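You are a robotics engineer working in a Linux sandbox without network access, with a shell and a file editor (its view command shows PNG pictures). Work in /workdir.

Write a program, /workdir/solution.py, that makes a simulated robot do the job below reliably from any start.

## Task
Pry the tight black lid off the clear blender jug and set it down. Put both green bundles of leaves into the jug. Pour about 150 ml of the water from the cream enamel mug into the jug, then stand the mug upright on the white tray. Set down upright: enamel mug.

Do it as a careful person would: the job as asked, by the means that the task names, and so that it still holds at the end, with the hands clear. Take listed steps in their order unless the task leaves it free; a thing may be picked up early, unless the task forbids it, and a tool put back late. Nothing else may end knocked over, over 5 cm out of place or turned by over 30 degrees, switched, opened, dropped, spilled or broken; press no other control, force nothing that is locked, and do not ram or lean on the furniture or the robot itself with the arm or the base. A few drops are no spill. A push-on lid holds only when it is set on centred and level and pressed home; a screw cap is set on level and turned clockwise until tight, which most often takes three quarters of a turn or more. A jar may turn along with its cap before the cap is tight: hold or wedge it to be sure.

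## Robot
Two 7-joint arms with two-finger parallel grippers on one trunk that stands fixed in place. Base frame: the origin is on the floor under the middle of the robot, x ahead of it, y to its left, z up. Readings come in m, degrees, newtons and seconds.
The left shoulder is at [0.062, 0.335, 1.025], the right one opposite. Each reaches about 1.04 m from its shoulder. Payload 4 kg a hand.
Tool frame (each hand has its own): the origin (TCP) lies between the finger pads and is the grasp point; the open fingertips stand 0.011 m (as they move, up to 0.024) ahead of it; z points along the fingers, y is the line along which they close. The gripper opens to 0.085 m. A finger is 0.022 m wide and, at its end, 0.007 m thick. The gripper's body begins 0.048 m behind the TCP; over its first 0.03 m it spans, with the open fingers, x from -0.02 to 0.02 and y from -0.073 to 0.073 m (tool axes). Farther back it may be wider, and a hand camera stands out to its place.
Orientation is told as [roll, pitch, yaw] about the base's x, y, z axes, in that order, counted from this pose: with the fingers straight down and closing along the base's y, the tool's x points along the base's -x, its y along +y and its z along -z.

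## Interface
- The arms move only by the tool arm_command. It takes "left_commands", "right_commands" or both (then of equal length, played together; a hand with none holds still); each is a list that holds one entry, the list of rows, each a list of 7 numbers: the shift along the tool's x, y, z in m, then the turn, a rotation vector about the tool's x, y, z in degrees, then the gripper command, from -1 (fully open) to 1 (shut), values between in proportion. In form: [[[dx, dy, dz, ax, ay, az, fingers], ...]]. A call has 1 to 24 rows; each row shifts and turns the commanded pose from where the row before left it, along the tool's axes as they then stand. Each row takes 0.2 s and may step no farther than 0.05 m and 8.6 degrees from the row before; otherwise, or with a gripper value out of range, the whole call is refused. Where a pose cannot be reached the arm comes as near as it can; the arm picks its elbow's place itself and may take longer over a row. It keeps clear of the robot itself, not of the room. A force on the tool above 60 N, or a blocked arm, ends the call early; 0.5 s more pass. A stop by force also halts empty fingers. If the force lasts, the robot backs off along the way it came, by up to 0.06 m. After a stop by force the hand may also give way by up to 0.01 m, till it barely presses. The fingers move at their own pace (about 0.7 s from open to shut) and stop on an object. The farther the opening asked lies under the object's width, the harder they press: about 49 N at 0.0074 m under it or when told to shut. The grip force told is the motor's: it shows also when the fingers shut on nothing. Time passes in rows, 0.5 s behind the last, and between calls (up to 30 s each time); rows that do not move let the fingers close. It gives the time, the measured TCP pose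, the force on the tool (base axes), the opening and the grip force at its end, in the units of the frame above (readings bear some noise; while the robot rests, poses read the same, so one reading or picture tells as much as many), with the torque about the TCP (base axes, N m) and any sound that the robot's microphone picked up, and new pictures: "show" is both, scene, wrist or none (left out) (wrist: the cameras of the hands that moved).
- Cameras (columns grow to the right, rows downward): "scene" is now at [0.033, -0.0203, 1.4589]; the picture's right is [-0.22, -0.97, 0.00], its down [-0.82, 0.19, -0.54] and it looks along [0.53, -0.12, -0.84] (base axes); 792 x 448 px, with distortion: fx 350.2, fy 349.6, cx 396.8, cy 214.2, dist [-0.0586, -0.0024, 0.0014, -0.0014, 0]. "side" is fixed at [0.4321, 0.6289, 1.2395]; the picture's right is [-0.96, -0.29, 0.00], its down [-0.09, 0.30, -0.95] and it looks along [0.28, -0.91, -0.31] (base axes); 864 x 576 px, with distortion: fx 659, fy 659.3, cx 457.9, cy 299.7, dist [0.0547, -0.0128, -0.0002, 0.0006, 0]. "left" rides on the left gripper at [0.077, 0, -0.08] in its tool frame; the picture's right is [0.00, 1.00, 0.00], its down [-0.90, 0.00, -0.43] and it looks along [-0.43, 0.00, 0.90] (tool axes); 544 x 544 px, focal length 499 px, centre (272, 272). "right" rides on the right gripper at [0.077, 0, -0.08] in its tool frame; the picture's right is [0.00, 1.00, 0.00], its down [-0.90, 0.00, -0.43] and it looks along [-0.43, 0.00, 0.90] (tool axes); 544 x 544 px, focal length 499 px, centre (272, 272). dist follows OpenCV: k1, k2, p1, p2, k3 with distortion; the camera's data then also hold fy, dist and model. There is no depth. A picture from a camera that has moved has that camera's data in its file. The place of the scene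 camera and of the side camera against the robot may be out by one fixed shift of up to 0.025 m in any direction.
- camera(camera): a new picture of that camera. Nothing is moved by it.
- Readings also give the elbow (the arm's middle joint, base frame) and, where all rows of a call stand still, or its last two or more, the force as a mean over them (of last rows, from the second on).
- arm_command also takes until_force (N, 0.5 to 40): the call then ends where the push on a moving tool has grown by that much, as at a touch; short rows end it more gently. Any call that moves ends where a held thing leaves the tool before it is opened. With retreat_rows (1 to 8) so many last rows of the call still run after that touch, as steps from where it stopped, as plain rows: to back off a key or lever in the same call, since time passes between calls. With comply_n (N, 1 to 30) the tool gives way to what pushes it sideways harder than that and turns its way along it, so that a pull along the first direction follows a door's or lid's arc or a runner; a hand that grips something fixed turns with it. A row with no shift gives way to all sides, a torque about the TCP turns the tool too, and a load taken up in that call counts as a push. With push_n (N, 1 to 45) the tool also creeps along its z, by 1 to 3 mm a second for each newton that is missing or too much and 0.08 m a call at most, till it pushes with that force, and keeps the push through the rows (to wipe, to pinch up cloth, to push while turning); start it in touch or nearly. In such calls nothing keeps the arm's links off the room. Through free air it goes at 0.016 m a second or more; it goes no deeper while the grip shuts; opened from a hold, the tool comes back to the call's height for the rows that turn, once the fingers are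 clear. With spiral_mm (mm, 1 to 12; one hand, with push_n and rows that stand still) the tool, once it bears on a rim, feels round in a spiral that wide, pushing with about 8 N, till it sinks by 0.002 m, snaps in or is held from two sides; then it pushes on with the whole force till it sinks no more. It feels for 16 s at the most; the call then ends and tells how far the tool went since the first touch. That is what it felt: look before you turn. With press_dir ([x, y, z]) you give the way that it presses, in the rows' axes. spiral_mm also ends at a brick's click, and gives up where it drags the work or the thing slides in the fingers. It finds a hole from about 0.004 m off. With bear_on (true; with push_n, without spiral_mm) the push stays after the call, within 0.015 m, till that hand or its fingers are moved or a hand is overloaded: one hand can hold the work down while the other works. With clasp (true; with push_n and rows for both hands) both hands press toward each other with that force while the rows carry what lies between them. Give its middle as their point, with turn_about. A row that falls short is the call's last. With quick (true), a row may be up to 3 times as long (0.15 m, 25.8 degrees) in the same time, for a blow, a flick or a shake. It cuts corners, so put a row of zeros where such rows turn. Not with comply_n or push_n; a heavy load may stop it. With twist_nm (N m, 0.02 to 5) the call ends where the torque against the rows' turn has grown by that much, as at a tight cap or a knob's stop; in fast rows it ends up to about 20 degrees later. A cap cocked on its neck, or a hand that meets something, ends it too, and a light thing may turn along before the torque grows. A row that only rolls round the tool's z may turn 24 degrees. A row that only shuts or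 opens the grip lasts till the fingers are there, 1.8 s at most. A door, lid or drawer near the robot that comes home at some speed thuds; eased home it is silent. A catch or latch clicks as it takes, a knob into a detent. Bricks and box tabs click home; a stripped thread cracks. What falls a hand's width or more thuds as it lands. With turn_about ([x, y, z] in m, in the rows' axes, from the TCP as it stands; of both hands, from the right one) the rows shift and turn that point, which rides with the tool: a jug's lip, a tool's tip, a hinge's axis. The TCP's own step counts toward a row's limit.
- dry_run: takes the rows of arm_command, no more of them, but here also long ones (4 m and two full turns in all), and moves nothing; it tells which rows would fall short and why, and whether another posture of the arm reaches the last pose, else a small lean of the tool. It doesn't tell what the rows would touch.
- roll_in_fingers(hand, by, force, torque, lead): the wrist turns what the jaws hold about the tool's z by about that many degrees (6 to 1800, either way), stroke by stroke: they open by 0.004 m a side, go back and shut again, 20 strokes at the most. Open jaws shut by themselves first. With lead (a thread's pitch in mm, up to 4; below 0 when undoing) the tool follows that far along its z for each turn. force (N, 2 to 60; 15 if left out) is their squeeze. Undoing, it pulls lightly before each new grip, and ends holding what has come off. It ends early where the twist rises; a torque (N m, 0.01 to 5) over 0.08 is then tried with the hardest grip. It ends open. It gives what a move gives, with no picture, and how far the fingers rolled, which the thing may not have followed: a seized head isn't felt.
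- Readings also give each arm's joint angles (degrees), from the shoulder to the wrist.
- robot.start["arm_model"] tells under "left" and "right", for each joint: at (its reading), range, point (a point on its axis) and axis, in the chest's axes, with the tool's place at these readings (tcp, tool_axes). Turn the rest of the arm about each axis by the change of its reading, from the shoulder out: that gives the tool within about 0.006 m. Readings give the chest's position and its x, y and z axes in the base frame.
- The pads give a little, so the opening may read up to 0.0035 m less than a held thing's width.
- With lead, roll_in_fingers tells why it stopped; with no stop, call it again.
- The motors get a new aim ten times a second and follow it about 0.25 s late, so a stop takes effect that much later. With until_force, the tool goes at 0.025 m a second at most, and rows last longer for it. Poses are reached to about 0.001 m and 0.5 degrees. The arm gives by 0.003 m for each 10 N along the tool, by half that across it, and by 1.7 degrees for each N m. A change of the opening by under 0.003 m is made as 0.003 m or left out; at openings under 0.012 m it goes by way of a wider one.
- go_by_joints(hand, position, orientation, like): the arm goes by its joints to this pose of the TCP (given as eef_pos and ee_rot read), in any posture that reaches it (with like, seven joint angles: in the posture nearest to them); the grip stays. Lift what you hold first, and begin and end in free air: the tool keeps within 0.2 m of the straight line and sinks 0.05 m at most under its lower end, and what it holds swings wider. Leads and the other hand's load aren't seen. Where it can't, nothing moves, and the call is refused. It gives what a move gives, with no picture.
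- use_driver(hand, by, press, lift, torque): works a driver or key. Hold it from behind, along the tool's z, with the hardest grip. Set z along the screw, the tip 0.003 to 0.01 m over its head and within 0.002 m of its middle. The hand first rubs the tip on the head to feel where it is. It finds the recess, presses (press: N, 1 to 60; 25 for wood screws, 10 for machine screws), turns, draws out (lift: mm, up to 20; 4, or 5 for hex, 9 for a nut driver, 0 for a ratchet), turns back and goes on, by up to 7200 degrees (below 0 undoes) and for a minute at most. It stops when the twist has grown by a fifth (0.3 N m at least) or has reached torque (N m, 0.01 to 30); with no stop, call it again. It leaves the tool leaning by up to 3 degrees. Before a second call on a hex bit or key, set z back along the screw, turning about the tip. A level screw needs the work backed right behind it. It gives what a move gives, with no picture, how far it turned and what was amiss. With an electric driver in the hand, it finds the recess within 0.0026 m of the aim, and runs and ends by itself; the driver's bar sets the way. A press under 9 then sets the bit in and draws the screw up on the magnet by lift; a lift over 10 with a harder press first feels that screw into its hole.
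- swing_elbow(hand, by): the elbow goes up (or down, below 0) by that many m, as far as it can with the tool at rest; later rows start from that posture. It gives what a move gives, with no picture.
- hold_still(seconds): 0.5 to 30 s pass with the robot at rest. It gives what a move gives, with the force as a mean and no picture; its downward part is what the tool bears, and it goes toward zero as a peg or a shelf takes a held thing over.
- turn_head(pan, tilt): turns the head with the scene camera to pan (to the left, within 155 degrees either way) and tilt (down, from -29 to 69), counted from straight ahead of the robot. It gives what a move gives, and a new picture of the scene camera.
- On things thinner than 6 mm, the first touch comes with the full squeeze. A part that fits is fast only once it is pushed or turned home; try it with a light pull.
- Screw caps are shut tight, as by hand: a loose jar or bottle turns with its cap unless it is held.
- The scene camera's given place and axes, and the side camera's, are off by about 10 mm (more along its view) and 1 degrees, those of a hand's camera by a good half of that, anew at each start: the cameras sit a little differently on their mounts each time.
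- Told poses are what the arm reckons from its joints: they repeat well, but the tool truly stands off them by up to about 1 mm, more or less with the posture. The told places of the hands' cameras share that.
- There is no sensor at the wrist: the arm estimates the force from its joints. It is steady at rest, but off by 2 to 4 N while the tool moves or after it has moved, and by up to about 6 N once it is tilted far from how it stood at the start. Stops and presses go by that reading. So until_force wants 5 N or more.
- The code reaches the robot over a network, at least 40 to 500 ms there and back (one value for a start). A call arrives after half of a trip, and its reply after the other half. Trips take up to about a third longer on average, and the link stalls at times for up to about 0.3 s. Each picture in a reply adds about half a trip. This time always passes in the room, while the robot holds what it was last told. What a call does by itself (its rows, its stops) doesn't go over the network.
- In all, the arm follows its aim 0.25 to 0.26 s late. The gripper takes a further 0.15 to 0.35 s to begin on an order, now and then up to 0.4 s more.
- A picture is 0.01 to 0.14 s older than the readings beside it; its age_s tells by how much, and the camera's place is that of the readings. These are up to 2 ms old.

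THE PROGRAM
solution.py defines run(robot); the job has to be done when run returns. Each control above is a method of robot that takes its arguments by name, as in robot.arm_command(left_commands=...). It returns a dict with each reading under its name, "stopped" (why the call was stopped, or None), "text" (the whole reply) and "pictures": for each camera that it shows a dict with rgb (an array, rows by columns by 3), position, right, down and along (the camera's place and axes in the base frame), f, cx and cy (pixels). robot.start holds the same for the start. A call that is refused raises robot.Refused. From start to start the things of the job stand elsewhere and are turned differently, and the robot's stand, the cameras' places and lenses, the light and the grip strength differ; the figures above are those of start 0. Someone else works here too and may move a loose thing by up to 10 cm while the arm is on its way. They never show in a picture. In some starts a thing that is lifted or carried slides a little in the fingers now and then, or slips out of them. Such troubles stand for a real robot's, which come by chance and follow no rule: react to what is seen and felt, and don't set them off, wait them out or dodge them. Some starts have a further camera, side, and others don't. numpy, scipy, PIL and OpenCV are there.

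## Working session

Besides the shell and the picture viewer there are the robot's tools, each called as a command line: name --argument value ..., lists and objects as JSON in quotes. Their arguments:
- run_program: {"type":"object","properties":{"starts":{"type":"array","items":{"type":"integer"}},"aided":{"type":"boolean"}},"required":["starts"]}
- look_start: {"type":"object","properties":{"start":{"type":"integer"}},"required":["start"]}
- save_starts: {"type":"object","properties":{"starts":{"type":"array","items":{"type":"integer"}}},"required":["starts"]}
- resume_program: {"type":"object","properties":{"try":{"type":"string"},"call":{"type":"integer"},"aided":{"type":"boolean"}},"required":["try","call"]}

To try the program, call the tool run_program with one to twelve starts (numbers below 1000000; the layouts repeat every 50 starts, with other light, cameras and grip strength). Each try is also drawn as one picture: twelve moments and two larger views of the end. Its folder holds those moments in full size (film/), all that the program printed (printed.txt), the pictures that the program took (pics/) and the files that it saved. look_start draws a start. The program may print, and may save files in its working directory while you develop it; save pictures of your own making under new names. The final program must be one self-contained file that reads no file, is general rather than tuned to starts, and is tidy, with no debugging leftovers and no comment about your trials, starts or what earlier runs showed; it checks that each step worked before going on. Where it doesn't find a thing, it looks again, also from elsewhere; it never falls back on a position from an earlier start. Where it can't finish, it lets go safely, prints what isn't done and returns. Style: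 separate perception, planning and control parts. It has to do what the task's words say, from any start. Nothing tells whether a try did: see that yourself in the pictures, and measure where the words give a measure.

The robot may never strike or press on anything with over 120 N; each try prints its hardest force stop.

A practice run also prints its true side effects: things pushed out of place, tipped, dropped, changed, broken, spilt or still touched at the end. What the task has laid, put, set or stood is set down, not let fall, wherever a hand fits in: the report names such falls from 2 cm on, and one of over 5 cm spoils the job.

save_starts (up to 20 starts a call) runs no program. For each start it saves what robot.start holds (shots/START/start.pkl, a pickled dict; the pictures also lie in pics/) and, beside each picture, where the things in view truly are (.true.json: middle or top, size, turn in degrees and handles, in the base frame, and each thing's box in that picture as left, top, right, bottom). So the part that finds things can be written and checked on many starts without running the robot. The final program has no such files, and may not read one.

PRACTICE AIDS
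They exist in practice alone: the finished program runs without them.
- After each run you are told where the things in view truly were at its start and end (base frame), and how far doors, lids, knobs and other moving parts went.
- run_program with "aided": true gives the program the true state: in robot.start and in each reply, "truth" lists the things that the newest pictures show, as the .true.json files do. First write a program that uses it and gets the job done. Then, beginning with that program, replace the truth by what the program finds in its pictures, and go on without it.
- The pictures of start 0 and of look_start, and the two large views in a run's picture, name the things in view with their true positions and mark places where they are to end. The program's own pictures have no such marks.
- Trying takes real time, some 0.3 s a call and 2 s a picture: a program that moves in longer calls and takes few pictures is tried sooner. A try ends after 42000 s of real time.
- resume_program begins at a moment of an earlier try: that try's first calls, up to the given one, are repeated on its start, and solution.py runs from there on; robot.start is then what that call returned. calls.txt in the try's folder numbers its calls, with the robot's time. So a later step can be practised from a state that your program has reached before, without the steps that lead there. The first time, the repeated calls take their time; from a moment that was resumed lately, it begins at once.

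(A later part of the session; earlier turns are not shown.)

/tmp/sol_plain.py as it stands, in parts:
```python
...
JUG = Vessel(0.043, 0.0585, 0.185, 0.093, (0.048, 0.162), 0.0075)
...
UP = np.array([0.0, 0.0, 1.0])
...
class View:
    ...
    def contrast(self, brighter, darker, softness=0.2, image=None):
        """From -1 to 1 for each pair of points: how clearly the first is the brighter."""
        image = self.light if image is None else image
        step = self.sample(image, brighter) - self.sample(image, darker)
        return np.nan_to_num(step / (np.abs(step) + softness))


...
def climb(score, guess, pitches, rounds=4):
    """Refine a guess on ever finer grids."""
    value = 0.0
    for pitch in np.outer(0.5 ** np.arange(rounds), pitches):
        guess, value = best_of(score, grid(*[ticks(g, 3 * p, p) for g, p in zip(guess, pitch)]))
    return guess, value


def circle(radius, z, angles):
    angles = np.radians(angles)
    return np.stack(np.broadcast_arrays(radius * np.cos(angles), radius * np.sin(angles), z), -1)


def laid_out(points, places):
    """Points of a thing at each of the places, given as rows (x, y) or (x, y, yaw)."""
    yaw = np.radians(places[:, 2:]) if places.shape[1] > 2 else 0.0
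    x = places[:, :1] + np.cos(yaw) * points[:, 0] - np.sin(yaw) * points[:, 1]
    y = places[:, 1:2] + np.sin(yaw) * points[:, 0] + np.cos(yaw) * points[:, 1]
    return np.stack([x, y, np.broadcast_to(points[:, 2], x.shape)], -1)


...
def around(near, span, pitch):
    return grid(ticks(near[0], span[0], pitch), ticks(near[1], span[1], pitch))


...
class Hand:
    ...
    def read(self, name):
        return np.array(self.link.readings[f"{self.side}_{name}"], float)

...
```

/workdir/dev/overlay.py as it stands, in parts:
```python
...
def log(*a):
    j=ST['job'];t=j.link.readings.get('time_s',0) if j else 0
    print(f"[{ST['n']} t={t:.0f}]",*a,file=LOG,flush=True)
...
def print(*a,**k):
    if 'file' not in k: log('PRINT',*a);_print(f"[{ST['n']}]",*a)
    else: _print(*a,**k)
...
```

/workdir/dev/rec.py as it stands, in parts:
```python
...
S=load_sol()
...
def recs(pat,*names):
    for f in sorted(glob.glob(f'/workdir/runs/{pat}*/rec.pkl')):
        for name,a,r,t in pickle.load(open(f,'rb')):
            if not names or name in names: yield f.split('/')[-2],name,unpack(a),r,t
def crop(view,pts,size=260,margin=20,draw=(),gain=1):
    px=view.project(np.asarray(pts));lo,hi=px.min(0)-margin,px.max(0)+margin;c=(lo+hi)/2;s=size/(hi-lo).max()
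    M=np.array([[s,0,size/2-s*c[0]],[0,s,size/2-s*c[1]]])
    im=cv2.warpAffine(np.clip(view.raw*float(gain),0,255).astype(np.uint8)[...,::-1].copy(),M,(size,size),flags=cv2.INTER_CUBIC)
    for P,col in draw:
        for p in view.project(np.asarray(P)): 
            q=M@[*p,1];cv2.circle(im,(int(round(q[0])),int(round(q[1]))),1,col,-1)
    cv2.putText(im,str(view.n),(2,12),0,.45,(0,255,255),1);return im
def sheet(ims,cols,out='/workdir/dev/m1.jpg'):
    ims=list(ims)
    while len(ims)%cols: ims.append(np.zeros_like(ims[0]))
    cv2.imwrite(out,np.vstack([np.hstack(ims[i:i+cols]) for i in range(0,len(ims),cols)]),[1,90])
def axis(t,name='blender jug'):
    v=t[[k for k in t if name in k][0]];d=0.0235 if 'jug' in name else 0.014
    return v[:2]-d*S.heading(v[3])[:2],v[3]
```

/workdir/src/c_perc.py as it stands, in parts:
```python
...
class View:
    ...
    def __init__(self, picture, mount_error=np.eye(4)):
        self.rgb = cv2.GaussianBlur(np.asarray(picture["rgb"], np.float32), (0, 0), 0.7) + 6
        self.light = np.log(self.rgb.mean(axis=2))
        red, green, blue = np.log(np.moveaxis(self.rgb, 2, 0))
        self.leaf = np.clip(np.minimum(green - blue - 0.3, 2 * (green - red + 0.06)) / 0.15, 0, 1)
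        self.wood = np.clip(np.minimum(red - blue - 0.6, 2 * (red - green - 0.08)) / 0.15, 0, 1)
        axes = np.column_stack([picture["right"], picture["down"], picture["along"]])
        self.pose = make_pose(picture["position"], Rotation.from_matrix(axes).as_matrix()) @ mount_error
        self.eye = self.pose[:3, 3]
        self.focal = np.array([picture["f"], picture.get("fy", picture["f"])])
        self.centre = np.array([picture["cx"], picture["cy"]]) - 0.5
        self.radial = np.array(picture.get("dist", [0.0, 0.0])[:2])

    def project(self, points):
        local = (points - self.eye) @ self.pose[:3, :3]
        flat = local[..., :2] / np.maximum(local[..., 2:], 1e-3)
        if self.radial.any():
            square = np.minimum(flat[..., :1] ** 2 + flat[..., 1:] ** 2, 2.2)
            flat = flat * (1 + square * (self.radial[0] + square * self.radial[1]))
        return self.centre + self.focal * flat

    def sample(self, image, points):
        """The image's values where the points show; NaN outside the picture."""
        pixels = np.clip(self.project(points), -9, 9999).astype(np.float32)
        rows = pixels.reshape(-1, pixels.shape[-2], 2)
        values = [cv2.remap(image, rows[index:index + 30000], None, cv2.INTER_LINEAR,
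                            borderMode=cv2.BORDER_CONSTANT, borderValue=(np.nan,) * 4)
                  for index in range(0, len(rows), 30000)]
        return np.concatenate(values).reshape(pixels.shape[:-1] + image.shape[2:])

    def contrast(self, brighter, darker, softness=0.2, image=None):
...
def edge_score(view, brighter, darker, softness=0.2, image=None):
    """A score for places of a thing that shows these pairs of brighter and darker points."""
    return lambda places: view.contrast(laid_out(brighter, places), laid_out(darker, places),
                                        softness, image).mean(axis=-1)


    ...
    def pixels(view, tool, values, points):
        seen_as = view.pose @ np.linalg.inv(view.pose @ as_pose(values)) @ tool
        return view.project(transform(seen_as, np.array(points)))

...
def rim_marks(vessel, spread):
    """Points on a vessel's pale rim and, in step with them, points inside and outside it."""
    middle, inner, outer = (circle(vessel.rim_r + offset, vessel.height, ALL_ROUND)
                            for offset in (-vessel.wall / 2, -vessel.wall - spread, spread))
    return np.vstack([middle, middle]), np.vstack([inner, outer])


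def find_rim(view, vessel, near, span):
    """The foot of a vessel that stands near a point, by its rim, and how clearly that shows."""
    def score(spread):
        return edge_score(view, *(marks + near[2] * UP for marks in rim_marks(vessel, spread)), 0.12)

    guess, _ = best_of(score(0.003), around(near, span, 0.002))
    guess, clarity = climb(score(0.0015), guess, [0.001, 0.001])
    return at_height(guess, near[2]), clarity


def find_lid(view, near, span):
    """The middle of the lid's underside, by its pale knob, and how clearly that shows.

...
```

```bash
cd /workdir; sed -n 14,135p src/e_task.py; for s in 14 18; do grep -n "find_rim\|PRINT\|==\|TRUTH" runs/025_start$s/log.txt | cut -c1-220 | sed -n 10,50p; done
```

```text
def handle_solids(vessel, pose):
    return [Rod(*transform(pose, np.array(bar)), vessel.bar_r) for bar in vessel.bars]


def wall_solid(vessel, pose):
    half = vessel.wall / 2
    profile = np.array([(vessel.foot_r, 0), (vessel.rim_r, vessel.height)]) + (-half, pose[2, 3] - half)
    return Lathe(pose[:2, 3], Rod(*profile, half))


def core_solid(vessel, pose):
    return Rod(*transform(pose, np.outer([0.04, vessel.height - 0.045], UP)), vessel.foot_r)


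def lid_solids(pose):
    z = pose[2, 3]
    return [Lathe(pose[:2, 3], Rod(np.array([0, z + 0.005]), np.array([LID_R - 0.005, z + 0.003]), 0.005)),
            Rod(*transform(pose, np.outer([0.012, 0.022], UP)), KNOB_R)]


def bundle_solid(pose):
    ends = np.outer([-1, 1], [BUNDLE_LENGTH / 2 - 0.022, 0, 0])
    return Rod(*transform(pose, ends), BUNDLE_R - 0.003)


def ring_of_balls(radius, z, size, count):
    centres = circle(radius - size, z, np.arange(count) * 360 / count)
    return np.column_stack([centres, np.full(count, size)])


def vessel_balls(vessel):
    levels = np.linspace(0.008, vessel.height - 0.008, round(vessel.height / 0.035) + 1)
    radii = np.interp(levels, [0, vessel.height], [vessel.foot_r, vessel.rim_r]) + 0.001
    rings = [ring_of_balls(radius, z, min(z, vessel.height - z, 0.025), 14 if z in levels[[0, -1]] else 7)
             for radius, z in zip(radii, levels)]
    handle = [(*point, vessel.bar_r + 0.001) for bar in vessel.bars for point in np.linspace(*bar, 4)[1:]]
    return np.vstack([*rings, handle])


JUG_BALLS, MUG_BALLS = vessel_balls(JUG), vessel_balls(MUG)
LID_BALLS = np.vstack([ring_of_balls(LID_R + 0.002, 0.008, 0.008, 20), ring_of_balls(0.035, 0.012, 0.012, 5)])
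BUNDLE_BALLS = np.array([(x, 0, 0, BUNDLE_R) for x in np.linspace(-0.056, 0.056, 6)])


@dataclass
class World:
    """What is known of the room, and the poses of the things that no hand holds."""
    front: float = 0.5
    oven_side: float = -0.44
    surveyed: bool = False
    tray: np.ndarray = None
    box: np.ndarray = None
    jug: np.ndarray = None
    mug: np.ndarray = None
    lid: np.ndarray = None     # once it lies apart from the jug
    lid_on: bool = True
    bundles: list = field(default_factory=list)
    leaves: np.ndarray = field(default_factory=lambda: np.zeros((0, 3)))     # in the jug's frame

    @property
    def seated_lid(self):
        return shifted(self.jug, JUG.height * UP)

    def solids(self, *without):
        return [solid for name, solids in self.parts().items() if not name.startswith(without)
                for solid in solids]

    def parts(self):
        front, side, wall = self.front, self.oven_side, self.front + COUNTER_DEPTH
        parts = {
            "counter": [Box.between([front, -2, 0], [2, 2, COUNTER_Z]),
                        Box.between([front - 0.045, -2, 0], [2, 2, COUNTER_Z - 0.04])],
            "wall": [Box.between([wall - 0.022, -2, 0], [2, 2, 3]),
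                     Box.between([wall - 0.06, side, 0], [2, side + 0.3, 0.95])],
            "oven": [Box.between([front + OVEN_FRONT, -2, 0], [2, side, 1.26]),
                     Box.between([front + 0.03, -2, 1.1], [2, side - 0.02, 1.17])]}
        if not self.surveyed:
            parts["unknown"] = [Box.between([front, -2, 0], [2, 2, 0.99])]
        if self.tray is not None:
            corners = transform(self.tray, np.array([(1, 1, 0), (1, -1, 0), (-1, -1, 0), (-1, 1, 0)])
                                * [*TRAY_HALF - 0.004, 0] + 0.008 * UP)
            parts["tray"] = [Box(self.tray, np.array([*TRAY_HALF, 0]))] + [
                Rod(corners[index - 1], corners[index], 0.004) for index in range(4)]
        if self.box is not None:
            parts["box"] = [Box(self.box, np.array([*BOX_HALF, BOX_TOP_Z - COUNTER_Z]))]
        for name, vessel, pose in (("jug", JUG, self.jug), ("mug", MUG, self.mug)):
            if pose is not None:
                parts[f"{name} wall"] = [wall_solid(vessel, pose)]
                parts[f"{name} inside"] = [core_solid(vessel, pose)]
                parts[f"{name} handle"] = handle_solids(vessel, pose)
        if self.jug is not None and self.lid_on:
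            parts["jug lid"] = lid_solids(self.seated_lid)
        if self.jug is not None and len(self.leaves):
            parts["jug leaves"] = [Cloud(transform(self.jug, self.leaves), 0.002)]
        if self.lid is not None:
            parts["lid"] = lid_solids(self.lid)
        parts["bundles"] = [bundle_solid(pose) for pose in self.bundles]
        return parts

    def inside_tray(self, points):
        """How far points lie within the tray's outline; below zero outside it."""
        return -Box(self.tray, np.array([*TRAY_HALF, 1])).distance(np.atleast_2d(points))

    def on_surface(self, point):
        return at_height(point, TRAY_FLOOR_Z if self.inside_tray(at_height(point, 1)) > 0 else COUNTER_Z)

    def settled(self, pose):
        """A pose as it would be if the thing stood on the surface under it."""
        return standing_pose(self.on_surface(pose[:3, 3]), azimuth_of(pose[:3, 0]))

    def level_spots(self, radius):
        """Points where a foot of this radius stands wholly on the counter or on the tray."""
        spots = grid(self.front + np.arange(radius + 0.02, COUNTER_DEPTH - radius - 0.04, 0.015),
                     np.arange(self.oven_side + radius + 0.02, 0.4, 0.015), [COUNTER_Z])
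        inside = self.inside_tray(spots)
        spots[inside > 0, 2] = TRAY_FLOOR_Z
        cords = ((spots[:, 0] + radius > self.front + COUNTER_DEPTH - 0.11)
                 & (spots[:, 1] - radius < self.oven_side + 0.25))
        return spots[((inside > radius + 0.025) | (inside < -radius - 0.012)) & ~cords]

    def room_for(self, balls, poses, *without):
53:[45 t=87]    TRUTH blender lid [   0.666   -0.145    0.969 -178.       0.   ]
55:[46 t=89]    TRUTH blender jug [   0.643   -0.146    0.853 -178.       0.   ] blender lid [   0.666   -0.145    0.964 -178.       0.   ]
76:[68 t=135]    TRUTH blender jug [   0.644   -0.146    0.856 -178.       1.   ] blender lid [   0.667   -0.145    0.967 -178.       1.   ]
78:[69 t=136]    TRUTH blender jug [   0.644   -0.146    0.853 -178.       0.   ] blender lid [   0.667   -0.145    0.973 -178.       0.   ]
80:[70 t=137]    TRUTH blender lid [   0.666   -0.145    0.994 -178.       0.   ]
84:[72 t=141] == set_lid_down
86:[73 t=146]    TRUTH blender lid [  0.659  -0.437   0.95  122.      0.   ]
88:[74 t=149]    TRUTH blender lid [  0.66   -0.437   0.791 122.      0.   ]
90:[75 t=150]    TRUTH blender lid [  0.66   -0.438   0.784 122.      0.   ]
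92:[76 t=152]    TRUTH blender lid [  0.66   -0.437   0.778 122.      0.   ]
100:[85 t=170]    find_rim [view85, JUG, [ 0.667  -0.1454  0.76  ]] -> [[ 0.6692 -0.1439  0.76  ], 0.4879]
103:[87 t=175]    find_rim [view87, JUG, [ 0.6692 -0.1439  0.76  ]] -> [[ 0.6765 -0.1368  0.76  ], 0.1629]
105:[89 t=176]    find_rim [view89, JUG, [ 0.6692 -0.1439  0.76  ]] -> [[ 0.6767 -0.1368  0.76  ], 0.1576]
107:[91 t=178]    find_rim [view91, JUG, [ 0.6692 -0.1439  0.76  ]] -> [[ 0.674  -0.1363  0.76  ], 0.1672]
108:[91 t=178] PRINT set_lid_down: the open jug does not show from the side
109:[91 t=178] == recover
110:[92 t=179] == set_lid_down
116:[98 t=189]    find_rim [view98, JUG, [ 0.6692 -0.1439  0.76  ]] -> [[ 0.6688 -0.1447  0.76  ], 0.5082]
119:[100 t=194]    find_rim [view100, JUG, [ 0.6688 -0.1447  0.76  ]] -> [[ 0.6762 -0.1371  0.76  ], 0.1777]
121:[102 t=195]    find_rim [view102, JUG, [ 0.6688 -0.1447  0.76  ]] -> [[ 0.6764 -0.1373  0.76  ], 0.1762]
123:[104 t=197]    find_rim [view104, JUG, [ 0.6688 -0.1447  0.76  ]] -> [[ 0.6735 -0.1358  0.76  ], 0.1659]
124:[104 t=197] PRINT set_lid_down: the open jug does not show from the side
125:[104 t=197] == recover
126:[105 t=198] == set_lid_down
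132:[111 t=208]    find_rim [view111, JUG, [ 0.6688 -0.1447  0.76  ]] -> [[ 0.6692 -0.1447  0.76  ], 0.5062]
135:[113 t=214]    find_rim [view113, JUG, [ 0.6692 -0.1447  0.76  ]] -> [[ 0.6762 -0.1373  0.76  ], 0.1689]
137:[115 t=215]    find_rim [view115, JUG, [ 0.6692 -0.1447  0.76  ]] -> [[ 0.6758 -0.1378  0.76  ], 0.16]
139:[117 t=217]    find_rim [view117, JUG, [ 0.6692 -0.1447  0.76  ]] -> [[ 0.6737 -0.1362  0.76  ], 0.167]
140:[117 t=217] PRINT set_lid_down: the open jug does not show from the side
141:[117 t=217] == recover
142:[118 t=218] == set_lid_down
148:[124 t=228]    find_rim [view124, JUG, [ 0.6692 -0.1447  0.76  ]] -> [[ 0.6688 -0.1446  0.76  ], 0.5042]
151:[126 t=233]    find_rim [view126, JUG, [ 0.6688 -0.1446  0.76  ]] -> [[ 0.6762 -0.1373  0.76  ], 0.1783]
153:[128 t=234]    find_rim [view128, JUG, [ 0.6688 -0.1446  0.76  ]] -> [[ 0.6763 -0.1372  0.76  ], 0.1713]
155:[130 t=236]    find_rim [view130, JUG, [ 0.6688 -0.1446  0.76  ]] -> [[ 0.6735 -0.1357  0.76  ], 0.1608]
156:[130 t=236] PRINT set_lid_down: the open jug does not show from the side
157:[130 t=236] == recover
158:[131 t=238] == return_jug
160:[133 t=242]    find_rim [view133, JUG, [ 0.6688 -0.1446  0.76  ]] -> [[ 0.6684 -0.1442  0.76  ], 0.4799]
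162:[133 t=242] == carry_jug
166:[139 t=257]    find_rim [view139, JUG, [ 0.6684 -0.1442  0.76  ]] -> [[ 0.6685 -0.1464  0.76  ], 0.3076]
54:[48 t=104]    TRUTH blender jug [  0.575  -0.301   0.853 165.      0.   ] blender lid [  0.597  -0.307   0.964 165.      0.   ]
69:[63 t=139]    TRUTH blender lid [  0.599  -0.304   0.964 166.      1.   ]
76:[69 t=147]    TRUTH blender jug [  0.576  -0.301   0.856 166.      1.   ] blender lid [  0.598  -0.304   0.967 166.      1.   ]
78:[70 t=148]    TRUTH blender jug [  0.576  -0.301   0.859 166.      2.   ] blender lid [  0.599  -0.304   0.97  166.      2.   ]
80:[71 t=149]    TRUTH blender jug [  0.575  -0.301   0.853 166.      1.   ] blender lid [  0.599  -0.304   0.976 166.      1.   ]
82:[72 t=151]    TRUTH blender lid [  0.599  -0.304   0.995 166.      1.   ]
84:[73 t=152]    TRUTH blender jug [  0.575  -0.301   0.853 163.      0.   ]
87:[74 t=154] == set_lid_down
89:[75 t=160]    TRUTH blender lid [  0.604  -0.494   0.893 106.      1.   ]
91:[76 t=162]    TRUTH blender lid [  0.604  -0.494   0.792 106.      1.   ]
93:[77 t=163]    TRUTH blender lid [  0.604  -0.495   0.785 106.      1.   ]
95:[78 t=166]    TRUTH blender lid [  0.605  -0.495   0.778 106.      0.   ]
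103:[88 t=186]    find_rim [view88, JUG, [ 0.5987 -0.3035  0.76  ]] -> [[ 0.5954 -0.3063  0.76  ], 0.2266]
106:[90 t=190]    find_rim [view90, JUG, [ 0.5954 -0.3063  0.76  ]] -> [[ 0.6059 -0.301   0.76  ], 0.2141]
108:[92 t=190]    find_rim [view92, JUG, [ 0.5954 -0.3063  0.76  ]] -> [[ 0.6056 -0.3011  0.76  ], 0.2159]
110:[94 t=193]    find_rim [view94, JUG, [ 0.5954 -0.3063  0.76  ]] -> [[ 0.6051 -0.3037  0.76  ], 0.1808]
111:[94 t=193] PRINT set_lid_down: the open jug does not show from the side
112:[94 t=193] == recover
113:[95 t=195] == set_lid_down
119:[103 t=206]    find_rim [view103, JUG, [ 0.5954 -0.3063  0.76  ]] -> [[ 0.5931 -0.3103  0.76  ], 0.1867]
122:[109 t=221]    find_rim [view109, JUG, [ 0.754 -0.03   0.76 ]] -> [[ 0.5926 -0.2945  0.76  ], 0.2499]
124:[113 t=230]    find_rim [view113, JUG, [ 0.5926 -0.2945  0.76  ]] -> [[ 0.5956 -0.3065  0.76  ], 0.2258]
127:[115 t=235]    find_rim [view115, JUG, [ 0.5956 -0.3065  0.76  ]] -> [[ 0.6055 -0.301   0.76  ], 0.2005]
129:[117 t=236]    find_rim [view117, JUG, [ 0.5956 -0.3065  0.76  ]] -> [[ 0.6056 -0.3009  0.76  ], 0.2023]
131:[119 t=239]    find_rim [view119, JUG, [ 0.5956 -0.3065  0.76  ]] -> [[ 0.6048 -0.3039  0.76  ], 0.1828]
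132:[119 t=239] PRINT set_lid_down: the open jug does not show from the side
133:[119 t=239] == recover
134:[120 t=240] == set_lid_down
140:[126 t=249]    find_rim [view126, JUG, [ 0.5956 -0.3065  0.76  ]] -> [[ 0.5981 -0.3062  0.76  ], 0.2936]
143:[128 t=253]    find_rim [view128, JUG, [ 0.5981 -0.3062  0.76  ]] -> [[ 0.6051 -0.3014  0.76  ], 0.1979]
145:[130 t=254]    find_rim [view130, JUG, [ 0.5981 -0.3062  0.76  ]] -> [[ 0.6049 -0.3014  0.76  ], 0.2044]
147:[132 t=257]    find_rim [view132, JUG, [ 0.5981 -0.3062  0.76  ]] -> [[ 0.6048 -0.3027  0.76  ], 0.1825]
148:[132 t=257] PRINT set_lid_down: the open jug does not show from the side
149:[132 t=257] == recover
150:[133 t=258] == set_lid_down
156:[139 t=267]    find_rim [view139, JUG, [ 0.5981 -0.3062  0.76  ]] -> [[ 0.5978 -0.306   0.76  ], 0.251]
159:[141 t=272]    find_rim [view141, JUG, [ 0.5978 -0.306   0.76  ]] -> [[ 0.6049 -0.3015  0.76  ], 0.2069]
161:[143 t=273]    find_rim [view143, JUG, [ 0.5978 -0.306   0.76  ]] -> [[ 0.6055 -0.3011  0.76  ], 0.2058]
163:[145 t=276]    find_rim [view145, JUG, [ 0.5978 -0.306   0.76  ]] -> [[ 0.6046 -0.3031  0.76  ], 0.1935]
164:[145 t=276] PRINT set_lid_down: the open jug does not show from the side
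165:[145 t=276] == recover
```

```bash
cd /workdir; cat > /tmp/a.py <<'E'
import sys;sys.path.insert(0,'/workdir/dev')
from rec import *
ims=[]
for pat in ('025_start14','025_start18','025_start0','025_start4'):
    k=0
    for run,name,a,r,t in recs(pat,'find_rim'):
        if run!=pat or a[1] is not S.JUG: continue
        k+=1
        if k>4: break
        ax,yaw=axis(t)
        c=S.circle(S.JUG.rim_r,0.945,np.arange(0,360,15))+[*ax,0]
        f=S.circle(S.JUG.rim_r,0.945,np.arange(0,360,15))+[*r[0][:2],0]
        ims.append(crop(a[0],c,380,25,[(f,(0,0,255))]))
        print(run,a[0].n,r,ax)
sheet(ims,4)
E
python /tmp/a.py
```

```text
025_start14 85 [array([ 0.6692, -0.1439,  0.76  ]), 0.48790812492370605] [ 0.6675 -0.1452]
025_start14 87 [array([ 0.6765, -0.1368,  0.76  ]), 0.16292618215084076] [ 0.6675 -0.1452]
025_start14 89 [array([ 0.6767, -0.1368,  0.76  ]), 0.1575886607170105] [ 0.6675 -0.1452]
025_start14 91 [array([ 0.674 , -0.1363,  0.76  ]), 0.16715843975543976] [ 0.6675 -0.1452]
025_start18 88 [array([ 0.5954, -0.3063,  0.76  ]), 0.22658412158489227] [ 0.5975 -0.3079]
025_start18 90 [array([ 0.6059, -0.301 ,  0.76  ]), 0.21407699584960938] [ 0.5975 -0.3079]
025_start18 92 [array([ 0.6056, -0.3011,  0.76  ]), 0.2158573865890503] [ 0.5975 -0.3079]
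025_start18 94 [array([ 0.6051, -0.3037,  0.76  ]), 0.1807643175125122] [ 0.5975 -0.3079]
025_start0 85 [array([ 0.5956, -0.2215,  0.76  ]), 0.5605635046958923] [ 0.5954 -0.2225]
025_start0 87 [array([ 0.5954, -0.2202,  0.76  ]), 0.2957474887371063] [ 0.5954 -0.2225]
025_start4 65 [array([ 0.7114, -0.3712,  0.76  ]), 0.6027595400810242] [ 0.7128 -0.3706]
025_start4 67 [array([ 0.7116, -0.3712,  0.76  ]), 0.707905113697052] [ 0.7128 -0.3706]
```

View /workdir/dev/m1.jpg

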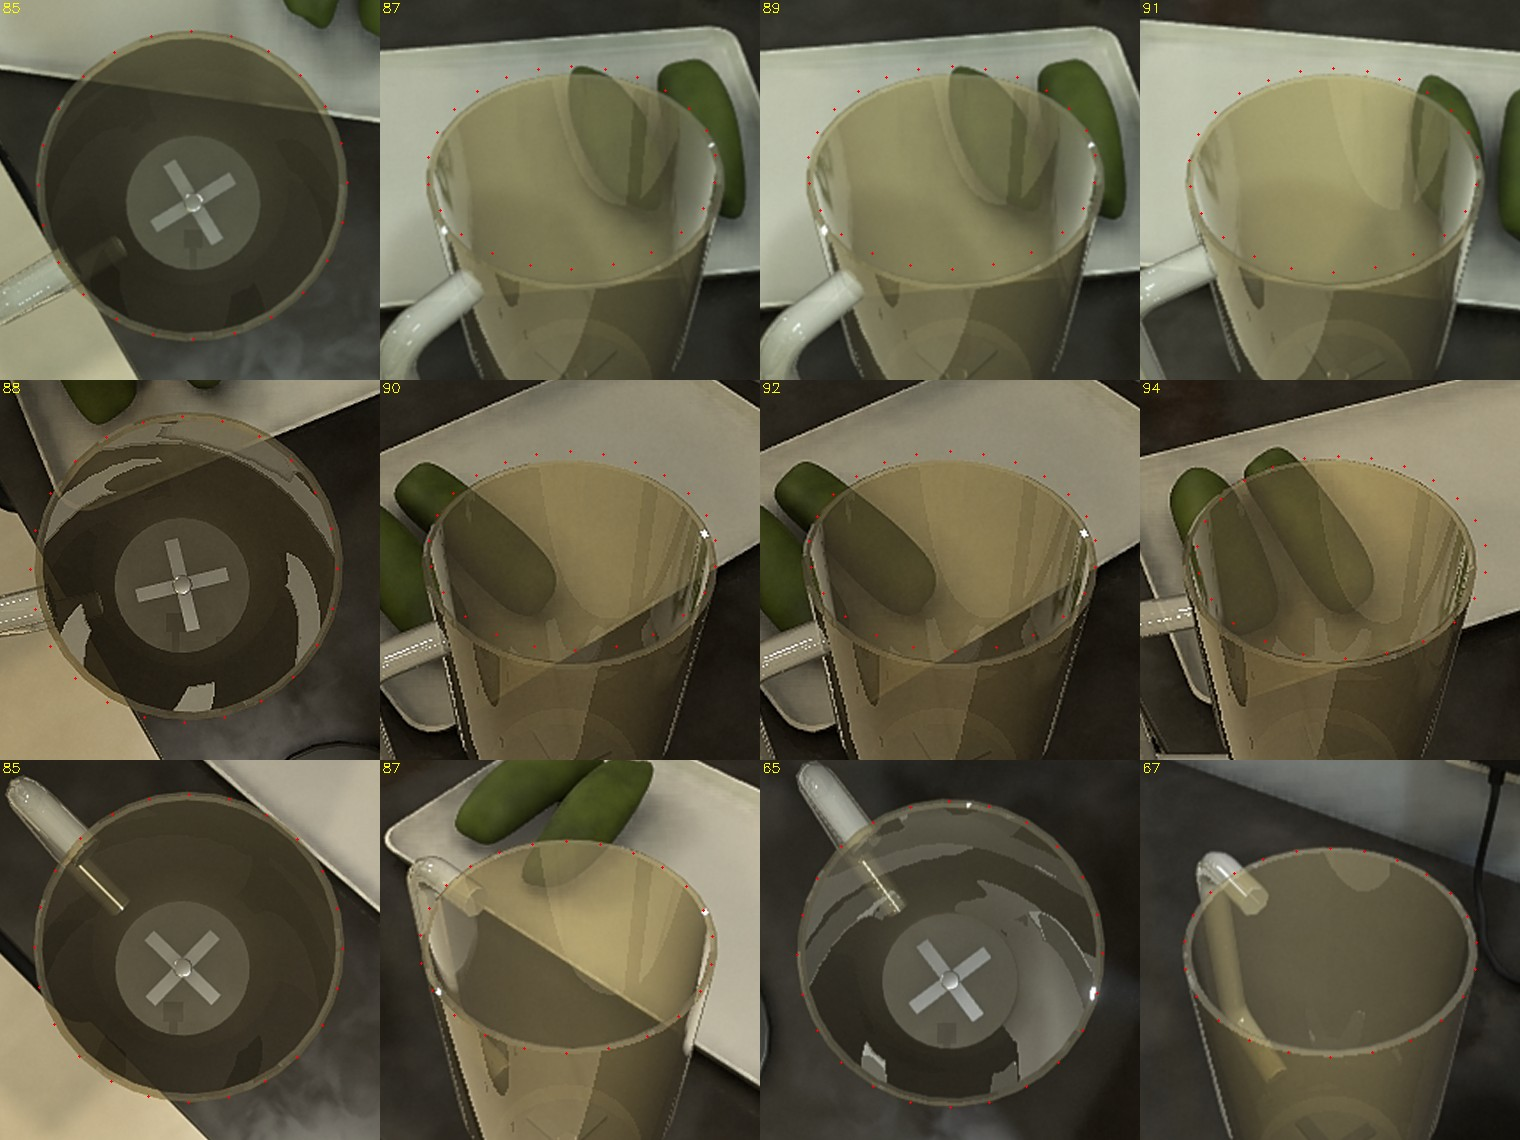

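```bash
cd /workdir; pkill -f mock.py; cat /tmp/mock1.txt | tail -n +23 | cut -c1-200; cat > dev/rimtest.py <<'E'
import sys;sys.path.insert(0,'/workdir/dev')
from rec import *
import os
data=[]
for run,name,a,r,t in recs('0[12]','find_rim'):
    if a[1] is not S.JUG or a[0].rgb.shape[0]!=544: continue
    if not any('jug' in k for k in t): continue
    ax,yaw=axis(t)
    if np.hypot(*(ax-a[2][:2]))>0.1: continue
    key=(run,tuple(a[0].eye.round(2)))
    if key in [d[0] for d in data]: continue
    data.append((key,a,r,ax))
print(len(data))
E
python dev/rimtest.py; ls runs | sed 's/_.*//' | uniq -c | tail -12; ls runs/*/rec.pkl | wc -l
```

```text
52 T389 cpu17 carry(.59,-.30 .22/60) l dip60 roll0 top74 l dip60 roll0 top74 pour lip-45 h32 carry(.78,-.40 .22/60)
53 T308 cpu13 l dip60 roll20 top66 l dip60 roll30 top82 pour lip-90 h32
54 T352 cpu18 l dip90 roll10 top90 l dip60 roll0 top74 pour lip65 h32
72
     12 014
      1 015
      5 016
      1 017
      2 018
      2 019
      8 020
      1 021
      1 022
      1 023
      1 024
     12 025
32
```

```bash
cd /workdir; cat >> dev/rimtest.py <<'E'
from types import SimpleNamespace
ANG=S.ALL_ROUND
def rings(v,spread,z):
    return [S.circle(v.rim_r+o,v.height+z,ANG) for o in(-v.wall/2,-v.wall-spread,spread)]
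def mk(kind,view,spread,z):
    mid,inn,out=rings(S.JUG,spread,z)
    lg=np.log(view.rgb)
    blue=np.ascontiguousarray(lg[...,2]); yel=np.ascontiguousarray((lg[...,0]+lg[...,1])/2-lg[...,2])
    def sc(p):
        m,i,o=(S.laid_out(x,p) for x in(mid,inn,out))
        a=view.contrast(m,i,.12);b=view.contrast(m,o,.12)
        if kind=='A': return (a+b).mean(-1)/2
        arcs=lambda x,n=12:x.reshape(len(x),n,-1).mean(-1)
        if kind=='B': return (arcs(a)+np.abs(arcs(b))).mean(-1)/2
        d=view.contrast(o,m,.25,blue)
        if kind=='C': return np.maximum(arcs(a+b)/2,arcs(d)-np.abs(arcs(a))).mean(-1)
        if kind=='D': return np.maximum(arcs(a+b)/2,arcs(d)).mean(-1)
        y=view.contrast(m,o,.1,yel)
        if kind=='E': return np.maximum(arcs(a+b)/2,arcs(np.minimum(d,y))).mean(-1)
        if kind=='F': return np.maximum((a+b)/2,np.minimum(d,y)).mean(-1)
        if kind=='G': return np.maximum(np.minimum(a,b),np.minimum(d,y)).mean(-1)
        if kind=='H': return np.maximum(arcs(np.minimum(a,b)),arcs(np.minimum(d,y))).mean(-1)
        if kind=='I': return np.maximum((a+b)/2,np.minimum(d,y)+np.minimum(a,0)).mean(-1)
    return sc
for kind in sys.argv[1]:
    res=[]
    for key,a,r,ax in data:
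        view=a[0];T=S.around([*ax],(0.06,0.06),0.002);s=mk(kind,view,.003,a[2][2])(T)
        g,c=S.climb(mk(kind,view,.0015,a[2][2]),T[np.argmax(s)],[.001,.001])
        far=np.hypot(*(T-ax).T)>0.015
        g2,c2=S.climb(mk(kind,view,.0015,a[2][2]),T[far][np.argmax(s[far])],[.001,.001],3)
        res.append((np.hypot(*(g-ax))*1000,c,c2,s.max()-s[far].max()))
    res=np.array(res)
    print(kind,'err',np.percentile(res[:,0],[50,90,100]).round(1),'n>5',(res[:,0]>5).sum(),'clar',np.percentile(res[:,1],[0,10,50]).round(2),'false',np.percentile(res[:,2],[50,90,100]).round(2),'lead',np.percentile(res[:,3],[0,10,50]).round(2))
    if len(sys.argv)>2:
        for d,x in zip(data,res):
            if x[0]>3.5 or x[1]<.35: print('   ',d[0][0],d[1][0].n,x.round(2))
E
python dev/rimtest.py ABCDEFGHI
```

```text
72
A err [ 2.6 10.5 42.6] n>5 18 clar [0.12 0.17 0.3 ] false [0.14 0.16 0.21] lead [0.   0.03 0.14]
B err [ 2.8  6.1 48.6] n>5 16 clar [0.23 0.3  0.44] false [0.23 0.28 0.34] lead [0.   0.02 0.17]
C err [ 2.3  5.  44.3] n>5 9 clar [0.21 0.26 0.4 ] false [0.17 0.21 0.29] lead [0.   0.05 0.19]
D err [ 2.5  4.5 43.8] n>5 5 clar [0.21 0.35 0.5 ] false [0.23 0.29 0.32] lead [0.   0.06 0.2 ]
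E err [2.4 3.5 5.1] n>5 1 clar [0.24 0.35 0.5 ] false [0.18 0.23 0.27] lead [0.01 0.12 0.24]
F err [2.3 3.5 5.9] n>5 1 clar [0.28 0.4  0.54] false [0.25 0.32 0.34] lead [0.03 0.12 0.23]
G err [ 2.5 10.7 66.1] n>5 12 clar [0.09 0.25 0.4 ] false [0.17 0.25 0.28] lead [0.   0.03 0.17]
H err [ 2.3 13.3 63.7] n>5 13 clar [0.08 0.17 0.34] false [0.12 0.18 0.24] lead [0.   0.01 0.16]
I err [ 2.8  5.2 38.1] n>5 9 clar [0.23 0.31 0.46] false [0.2  0.27 0.32] lead [0.   0.06 0.21]
```

```bash
cd /workdir; python dev/rimtest.py E v
```

```text
72
E err [2.4 3.5 5.1] n>5 1 clar [0.24 0.35 0.5 ] false [0.18 0.23 0.27] lead [0.01 0.12 0.24]
    015_start9 191 [3.75 0.62 0.18 0.42]
    016_start16 113 [4.78 0.35 0.15 0.12]
    016_start16 125 [2.38 0.3  0.27 0.01]
    016_start2 104 [4.51 0.26 0.13 0.1 ]
    016_start2 122 [3.52 0.24 0.16 0.05]
    016_start2 130 [4.23 0.32 0.12 0.21]
    025_start1 71 [4.55 0.52 0.23 0.24]
    025_start14 87 [3.3  0.34 0.22 0.13]
    025_start16 110 [0.98 0.31 0.23 0.03]
    025_start18 151 [2.75 0.32 0.16 0.12]
    025_start2 104 [3.95 0.33 0.15 0.14]
    025_start6 115 [5.06 0.44 0.17 0.28]
```

```bash
cd /workdir; cat > /tmp/b.py <<'E'
import sys;sys.argv=['x','']
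exec(open('/workdir/dev/rimtest.py').read())
want=[('016_start16',113),('016_start16',125),('016_start2',104),('016_start2',122),('016_start2',130),('025_start16',110),('025_start18',151),('025_start2',104)]
ims=[]
for key,a,r,ax in data:
    if (key[0],a[0].n) in want:
        c=S.circle(S.JUG.rim_r,0.945,np.arange(0,360,15))+[*ax,0]
        ims.append(crop(a[0],c,380,25,[(c,(0,0,255))]))
sheet(ims,4)
E
python /tmp/b.py
```

```text
72
```

View /workdir/dev/m1.jpg

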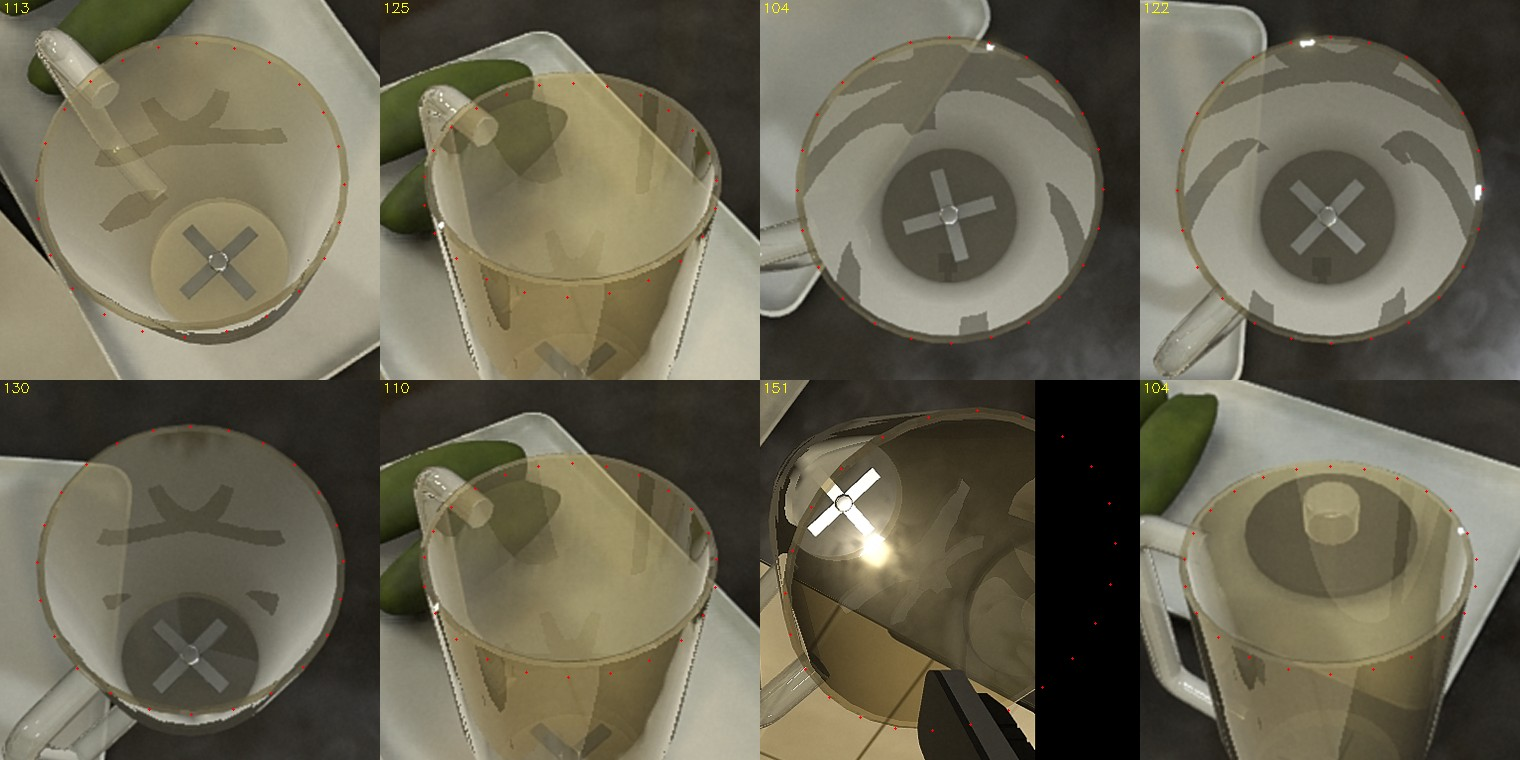

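```bash
cd /workdir; python - <<'E'
s=open('dev/rimtest.py').read()
s=s.replace("    return sc\n","""        yi=view.contrast(m,i,.1,yel)
        O=np.maximum(arcs(b),arcs(np.minimum(d,y)));I=np.maximum(arcs(a),arcs(yi))
        if kind=='J': return np.maximum((arcs(b)+I)/2,arcs(np.minimum(d,y))).mean(-1)
        if kind=='K': return (O+I).mean(-1)/2
        if kind=='L': return (2*O+I).mean(-1)/3
        if kind=='M': return (arcs(y)+arcs(yi)).mean(-1)/2
        if kind=='N': return (arcs(y)+np.abs(arcs(b))+I).mean(-1)/3
        if kind=='O': return (np.maximum(arcs(y),arcs(b))+I).mean(-1)/2
        if kind=='P': return (np.maximum(arcs(y,8),arcs(b,8))+np.maximum(arcs(a,8),arcs(yi,8))).mean(-1)/2
        if kind=='Q': return (arcs(y)+arcs(yi)+np.abs(arcs(b))+np.abs(arcs(a))).mean(-1)/4
    return sc
""")
open('dev/rimtest.py','w').write(s)
E
python dev/rimtest.py EJKLMNOPQ
```

```text
72
E err [2.4 3.5 5.1] n>5 1 clar [0.24 0.35 0.5 ] false [0.18 0.23 0.27] lead [0.01 0.12 0.24]
J err [2.  3.5 7.9] n>5 2 clar [0.34 0.4  0.55] false [0.21 0.27 0.35] lead [0.09 0.17 0.29]
K err [2.  3.5 7.9] n>5 2 clar [0.35 0.39 0.56] false [0.21 0.27 0.36] lead [0.09 0.14 0.28]
L err [2.  3.3 7.9] n>5 2 clar [0.35 0.41 0.56] false [0.23 0.29 0.4 ] lead [0.06 0.16 0.29]
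M err [ 1.9  6.1 59.3] n>5 12 clar [0.1  0.14 0.2 ] false [0.09 0.13 0.15] lead [0.   0.03 0.11]
N err [1.9 3.5 6.4] n>5 4 clar [0.29 0.33 0.46] false [0.2  0.26 0.32] lead [0.04 0.09 0.25]
O err [1.9 3.5 7.8] n>5 1 clar [0.37 0.41 0.59] false [0.23 0.29 0.37] lead [0.11 0.16 0.32]
P err [2.  3.4 7.8] n>5 1 clar [0.34 0.37 0.57] false [0.21 0.26 0.31] lead [0.09 0.15 0.31]
Q err [1.8 4.2 6.5] n>5 5 clar [0.21 0.27 0.33] false [0.17 0.22 0.26] lead [0.01 0.07 0.14]
```

```bash
cd /workdir; python - <<'E'
s=open('src/c_perc.py').read()
s=s.replace('''        self.leaf = np.clip(''','''        self.yellow = (red + green) / 2 - blue
        self.leaf = np.clip(''')
s=s.replace('''        pixels = np.clip(self.project(points), -9, 9999).astype(np.float32)
        rows = pixels.reshape(-1, pixels.shape[-2], 2)
        values = [cv2.remap(image, rows[index:index + 30000], None, cv2.INTER_LINEAR,
                            borderMode=cv2.BORDER_CONSTANT, borderValue=(np.nan,) * 4)
                  for index in range(0, len(rows), 30000)]
        return np.concatenate(values).reshape(pixels.shape[:-1] + image.shape[2:])
''','''        pixels = np.clip(self.project(points), -9, 9999).astype(np.float32)
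        count = pixels.size // 2
        rows = np.resize(pixels, (count // 1024 + 1, 1024, 2))
        values = cv2.remap(image, rows, None, cv2.INTER_LINEAR, borderValue=np.nan)
        return values.ravel()[:count].reshape(pixels.shape[:-1])
''')
s=s.replace('''    """The foot of a vessel that stands near a point, by its rim, and how clearly that shows."""
    def score(spread):
        return edge_score(view, *(marks + near[2] * UP for marks in rim_marks(vessel, spread)), 0.12)
''','''    """The foot of a vessel that stands near a point, by its rim, and how clearly that shows.

    Stretch by stretch, the rim is either brighter or yellower than what lies beside it."""
    def score(spread):
        def stretches(places):
            rim, beside = (laid_out(marks + near[2] * UP, places) for marks in rim_marks(vessel, spread))
            cues = np.array([view.contrast(rim, beside, 0.11, image) for image in (view.light, view.yellow)])
            return cues.reshape(2, len(places), 16, -1).mean(axis=3).max(axis=0).mean(axis=1)

        return stretches
''')
open('src/c_perc.py','w').write(s)
E
grep -n "\.sample(" src/*.py; cat > /tmp/a.py <<'E'
import sys;sys.path.insert(0,'/workdir/dev')
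from rec import *
import time
out={}
seen=set()
for run,name,a,r,t in recs('0[12]','find_rim'):
    nm='jug' if a[1] is S.JUG else 'enamel'
    if not any(nm in k for k in t): continue
    key=(run,tuple(a[0].eye.round(2)))
    if key in seen: continue
    seen.add(key)
    ax,yaw=axis(t,nm)
    c=time.process_time();g,cl=S.find_rim(*a)
    out.setdefault((nm,a[0].rgb.shape[0],a[3][0]),[]).append((np.hypot(*(g[:2]-ax))*1000,cl,np.hypot(*(r[0][:2]-ax))*1000,r[1],time.process_time()-c))
    if np.hypot(*(g[:2]-ax))>0.006: print(run,a[0].n,nm,g,ax,cl,r)
for k,v in out.items():
    v=np.array(v);print(k,len(v),'err',np.percentile(v[:,0],[50,100]).round(1),'clar',np.percentile(v[:,1],[0,10,50]).round(2),'old',np.percentile(v[:,2],[50,100]).round(1),np.percentile(v[:,3],[0,10,50]).round(2),'cpu',v[:,4].mean().round(2))
E
python /tmp/a.py
```

```text
src/c_perc.py:42:        step = self.sample(image, brighter) - self.sample(image, darker)
src/c_perc.py:295:    green = np.nan_to_num(view.sample(view.leaf, spots)) > 0.5
src/c_perc.py:310:        return edges * np.nan_to_num(view.sample(view.leaf, laid_out(grid(along, [0], [z]), places))).mean(-1)
src/c_perc.py:329:    green = [view.sample(view.leaf, transform(jug, points)) > 0.5 for view in views]
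src/c_perc.py:360:    blueness = view.sample(np.log(view.rgb[..., 2] / view.rgb[..., 0]), wall)
015_start9 143 jug [ 0.5853 -0.2987  0.76  ] [ 0.6031 -0.2901] 0.4876803159713745 [array([ 0.5794, -0.2979,  0.76  ]), 0.24014587700366974]
016_start16 101 jug [ 0.6155 -0.2635  0.76  ] [ 0.5898 -0.2445] 0.24534279108047485 [array([ 0.6109, -0.2591,  0.76  ]), 0.16234873235225677]
016_start16 109 jug [ 0.6098 -0.2637  0.76  ] [ 0.5898 -0.2445] 0.25991708040237427 [array([ 0.6098, -0.2631,  0.76  ]), 0.18242967128753662]
016_start16 117 jug [ 0.609  -0.2515  0.76  ] [ 0.5898 -0.2445] 0.2289847433567047 [array([ 0.6108, -0.2524,  0.76  ]), 0.1754169911146164]
025_start14 91 jug [ 0.6729 -0.1396  0.76  ] [ 0.6675 -0.1452] 0.37238237261772156 [array([ 0.674 , -0.1363,  0.76  ]), 0.16715843975543976]
025_start14 104 jug [ 0.6729 -0.1396  0.76  ] [ 0.6675 -0.1452] 0.358365923166275 [array([ 0.6735, -0.1358,  0.76  ]), 0.1659223884344101]
025_start16 88 jug [ 0.6158 -0.2632  0.76  ] [ 0.592  -0.2455] 0.25302737951278687 [array([ 0.6115, -0.2606,  0.76  ]), 0.18474741280078888]
025_start16 96 jug [ 0.611  -0.2649  0.76  ] [ 0.592  -0.2455] 0.258075475692749 [array([ 0.6109, -0.2646,  0.76  ]), 0.1845853179693222]
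025_start16 104 jug [ 0.6163 -0.2591  0.76  ] [ 0.592  -0.2455] 0.2515385150909424 [array([ 0.6126, -0.2557,  0.76  ]), 0.16192318499088287]
025_start18 109 jug [ 0.5958 -0.2984  0.76  ] [ 0.5975 -0.3079] 0.4094947874546051 [array([ 0.5926, -0.2945,  0.76  ]), 0.24994410574436188]
025_start6 93 jug [ 0.7998 -0.1462  0.76  ] [ 0.7848 -0.158 ] 0.35800522565841675 [array([ 0.7999, -0.1464,  0.76  ]), 0.24916227161884308]
025_start6 101 jug [ 0.7961 -0.144   0.76  ] [ 0.7848 -0.158 ] 0.36352527141571045 [array([ 0.7966, -0.1439,  0.76  ]), 0.2665599286556244]
025_start6 109 jug [ 0.8029 -0.1489  0.76  ] [ 0.7848 -0.158 ] 0.36237257719039917 [array([ 0.8031, -0.149 ,  0.76  ]), 0.2277488261461258]
('enamel', 544, 0.12) 21 err [2.1 3.8] clar [0.82 0.84 0.86] old [2.  3.8] [0.81 0.83 0.85] cpu 0.31
('jug', 544, 0.12) 38 err [1.5 2.7] clar [0.47 0.51 0.6 ] old [ 2.7 90.1] [0.11 0.14 0.26] cpu 0.32
('jug', 544, 0.03) 34 err [2.8 7.8] clar [0.34 0.35 0.49] old [ 3.1 12.3] [0.16 0.17 0.27] cpu 0.02
('jug', 448, 0.21) 13 err [20.2 32. ] clar [0.23 0.25 0.3 ] old [22.4 27.3] [0.16 0.16 0.23] cpu 3.11
('enamel', 544, 0.03) 3 err [2.1 2.1] clar [0.62 0.63 0.63] old [2.1 2.1] [0.61 0.61 0.62] cpu 0.02
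```

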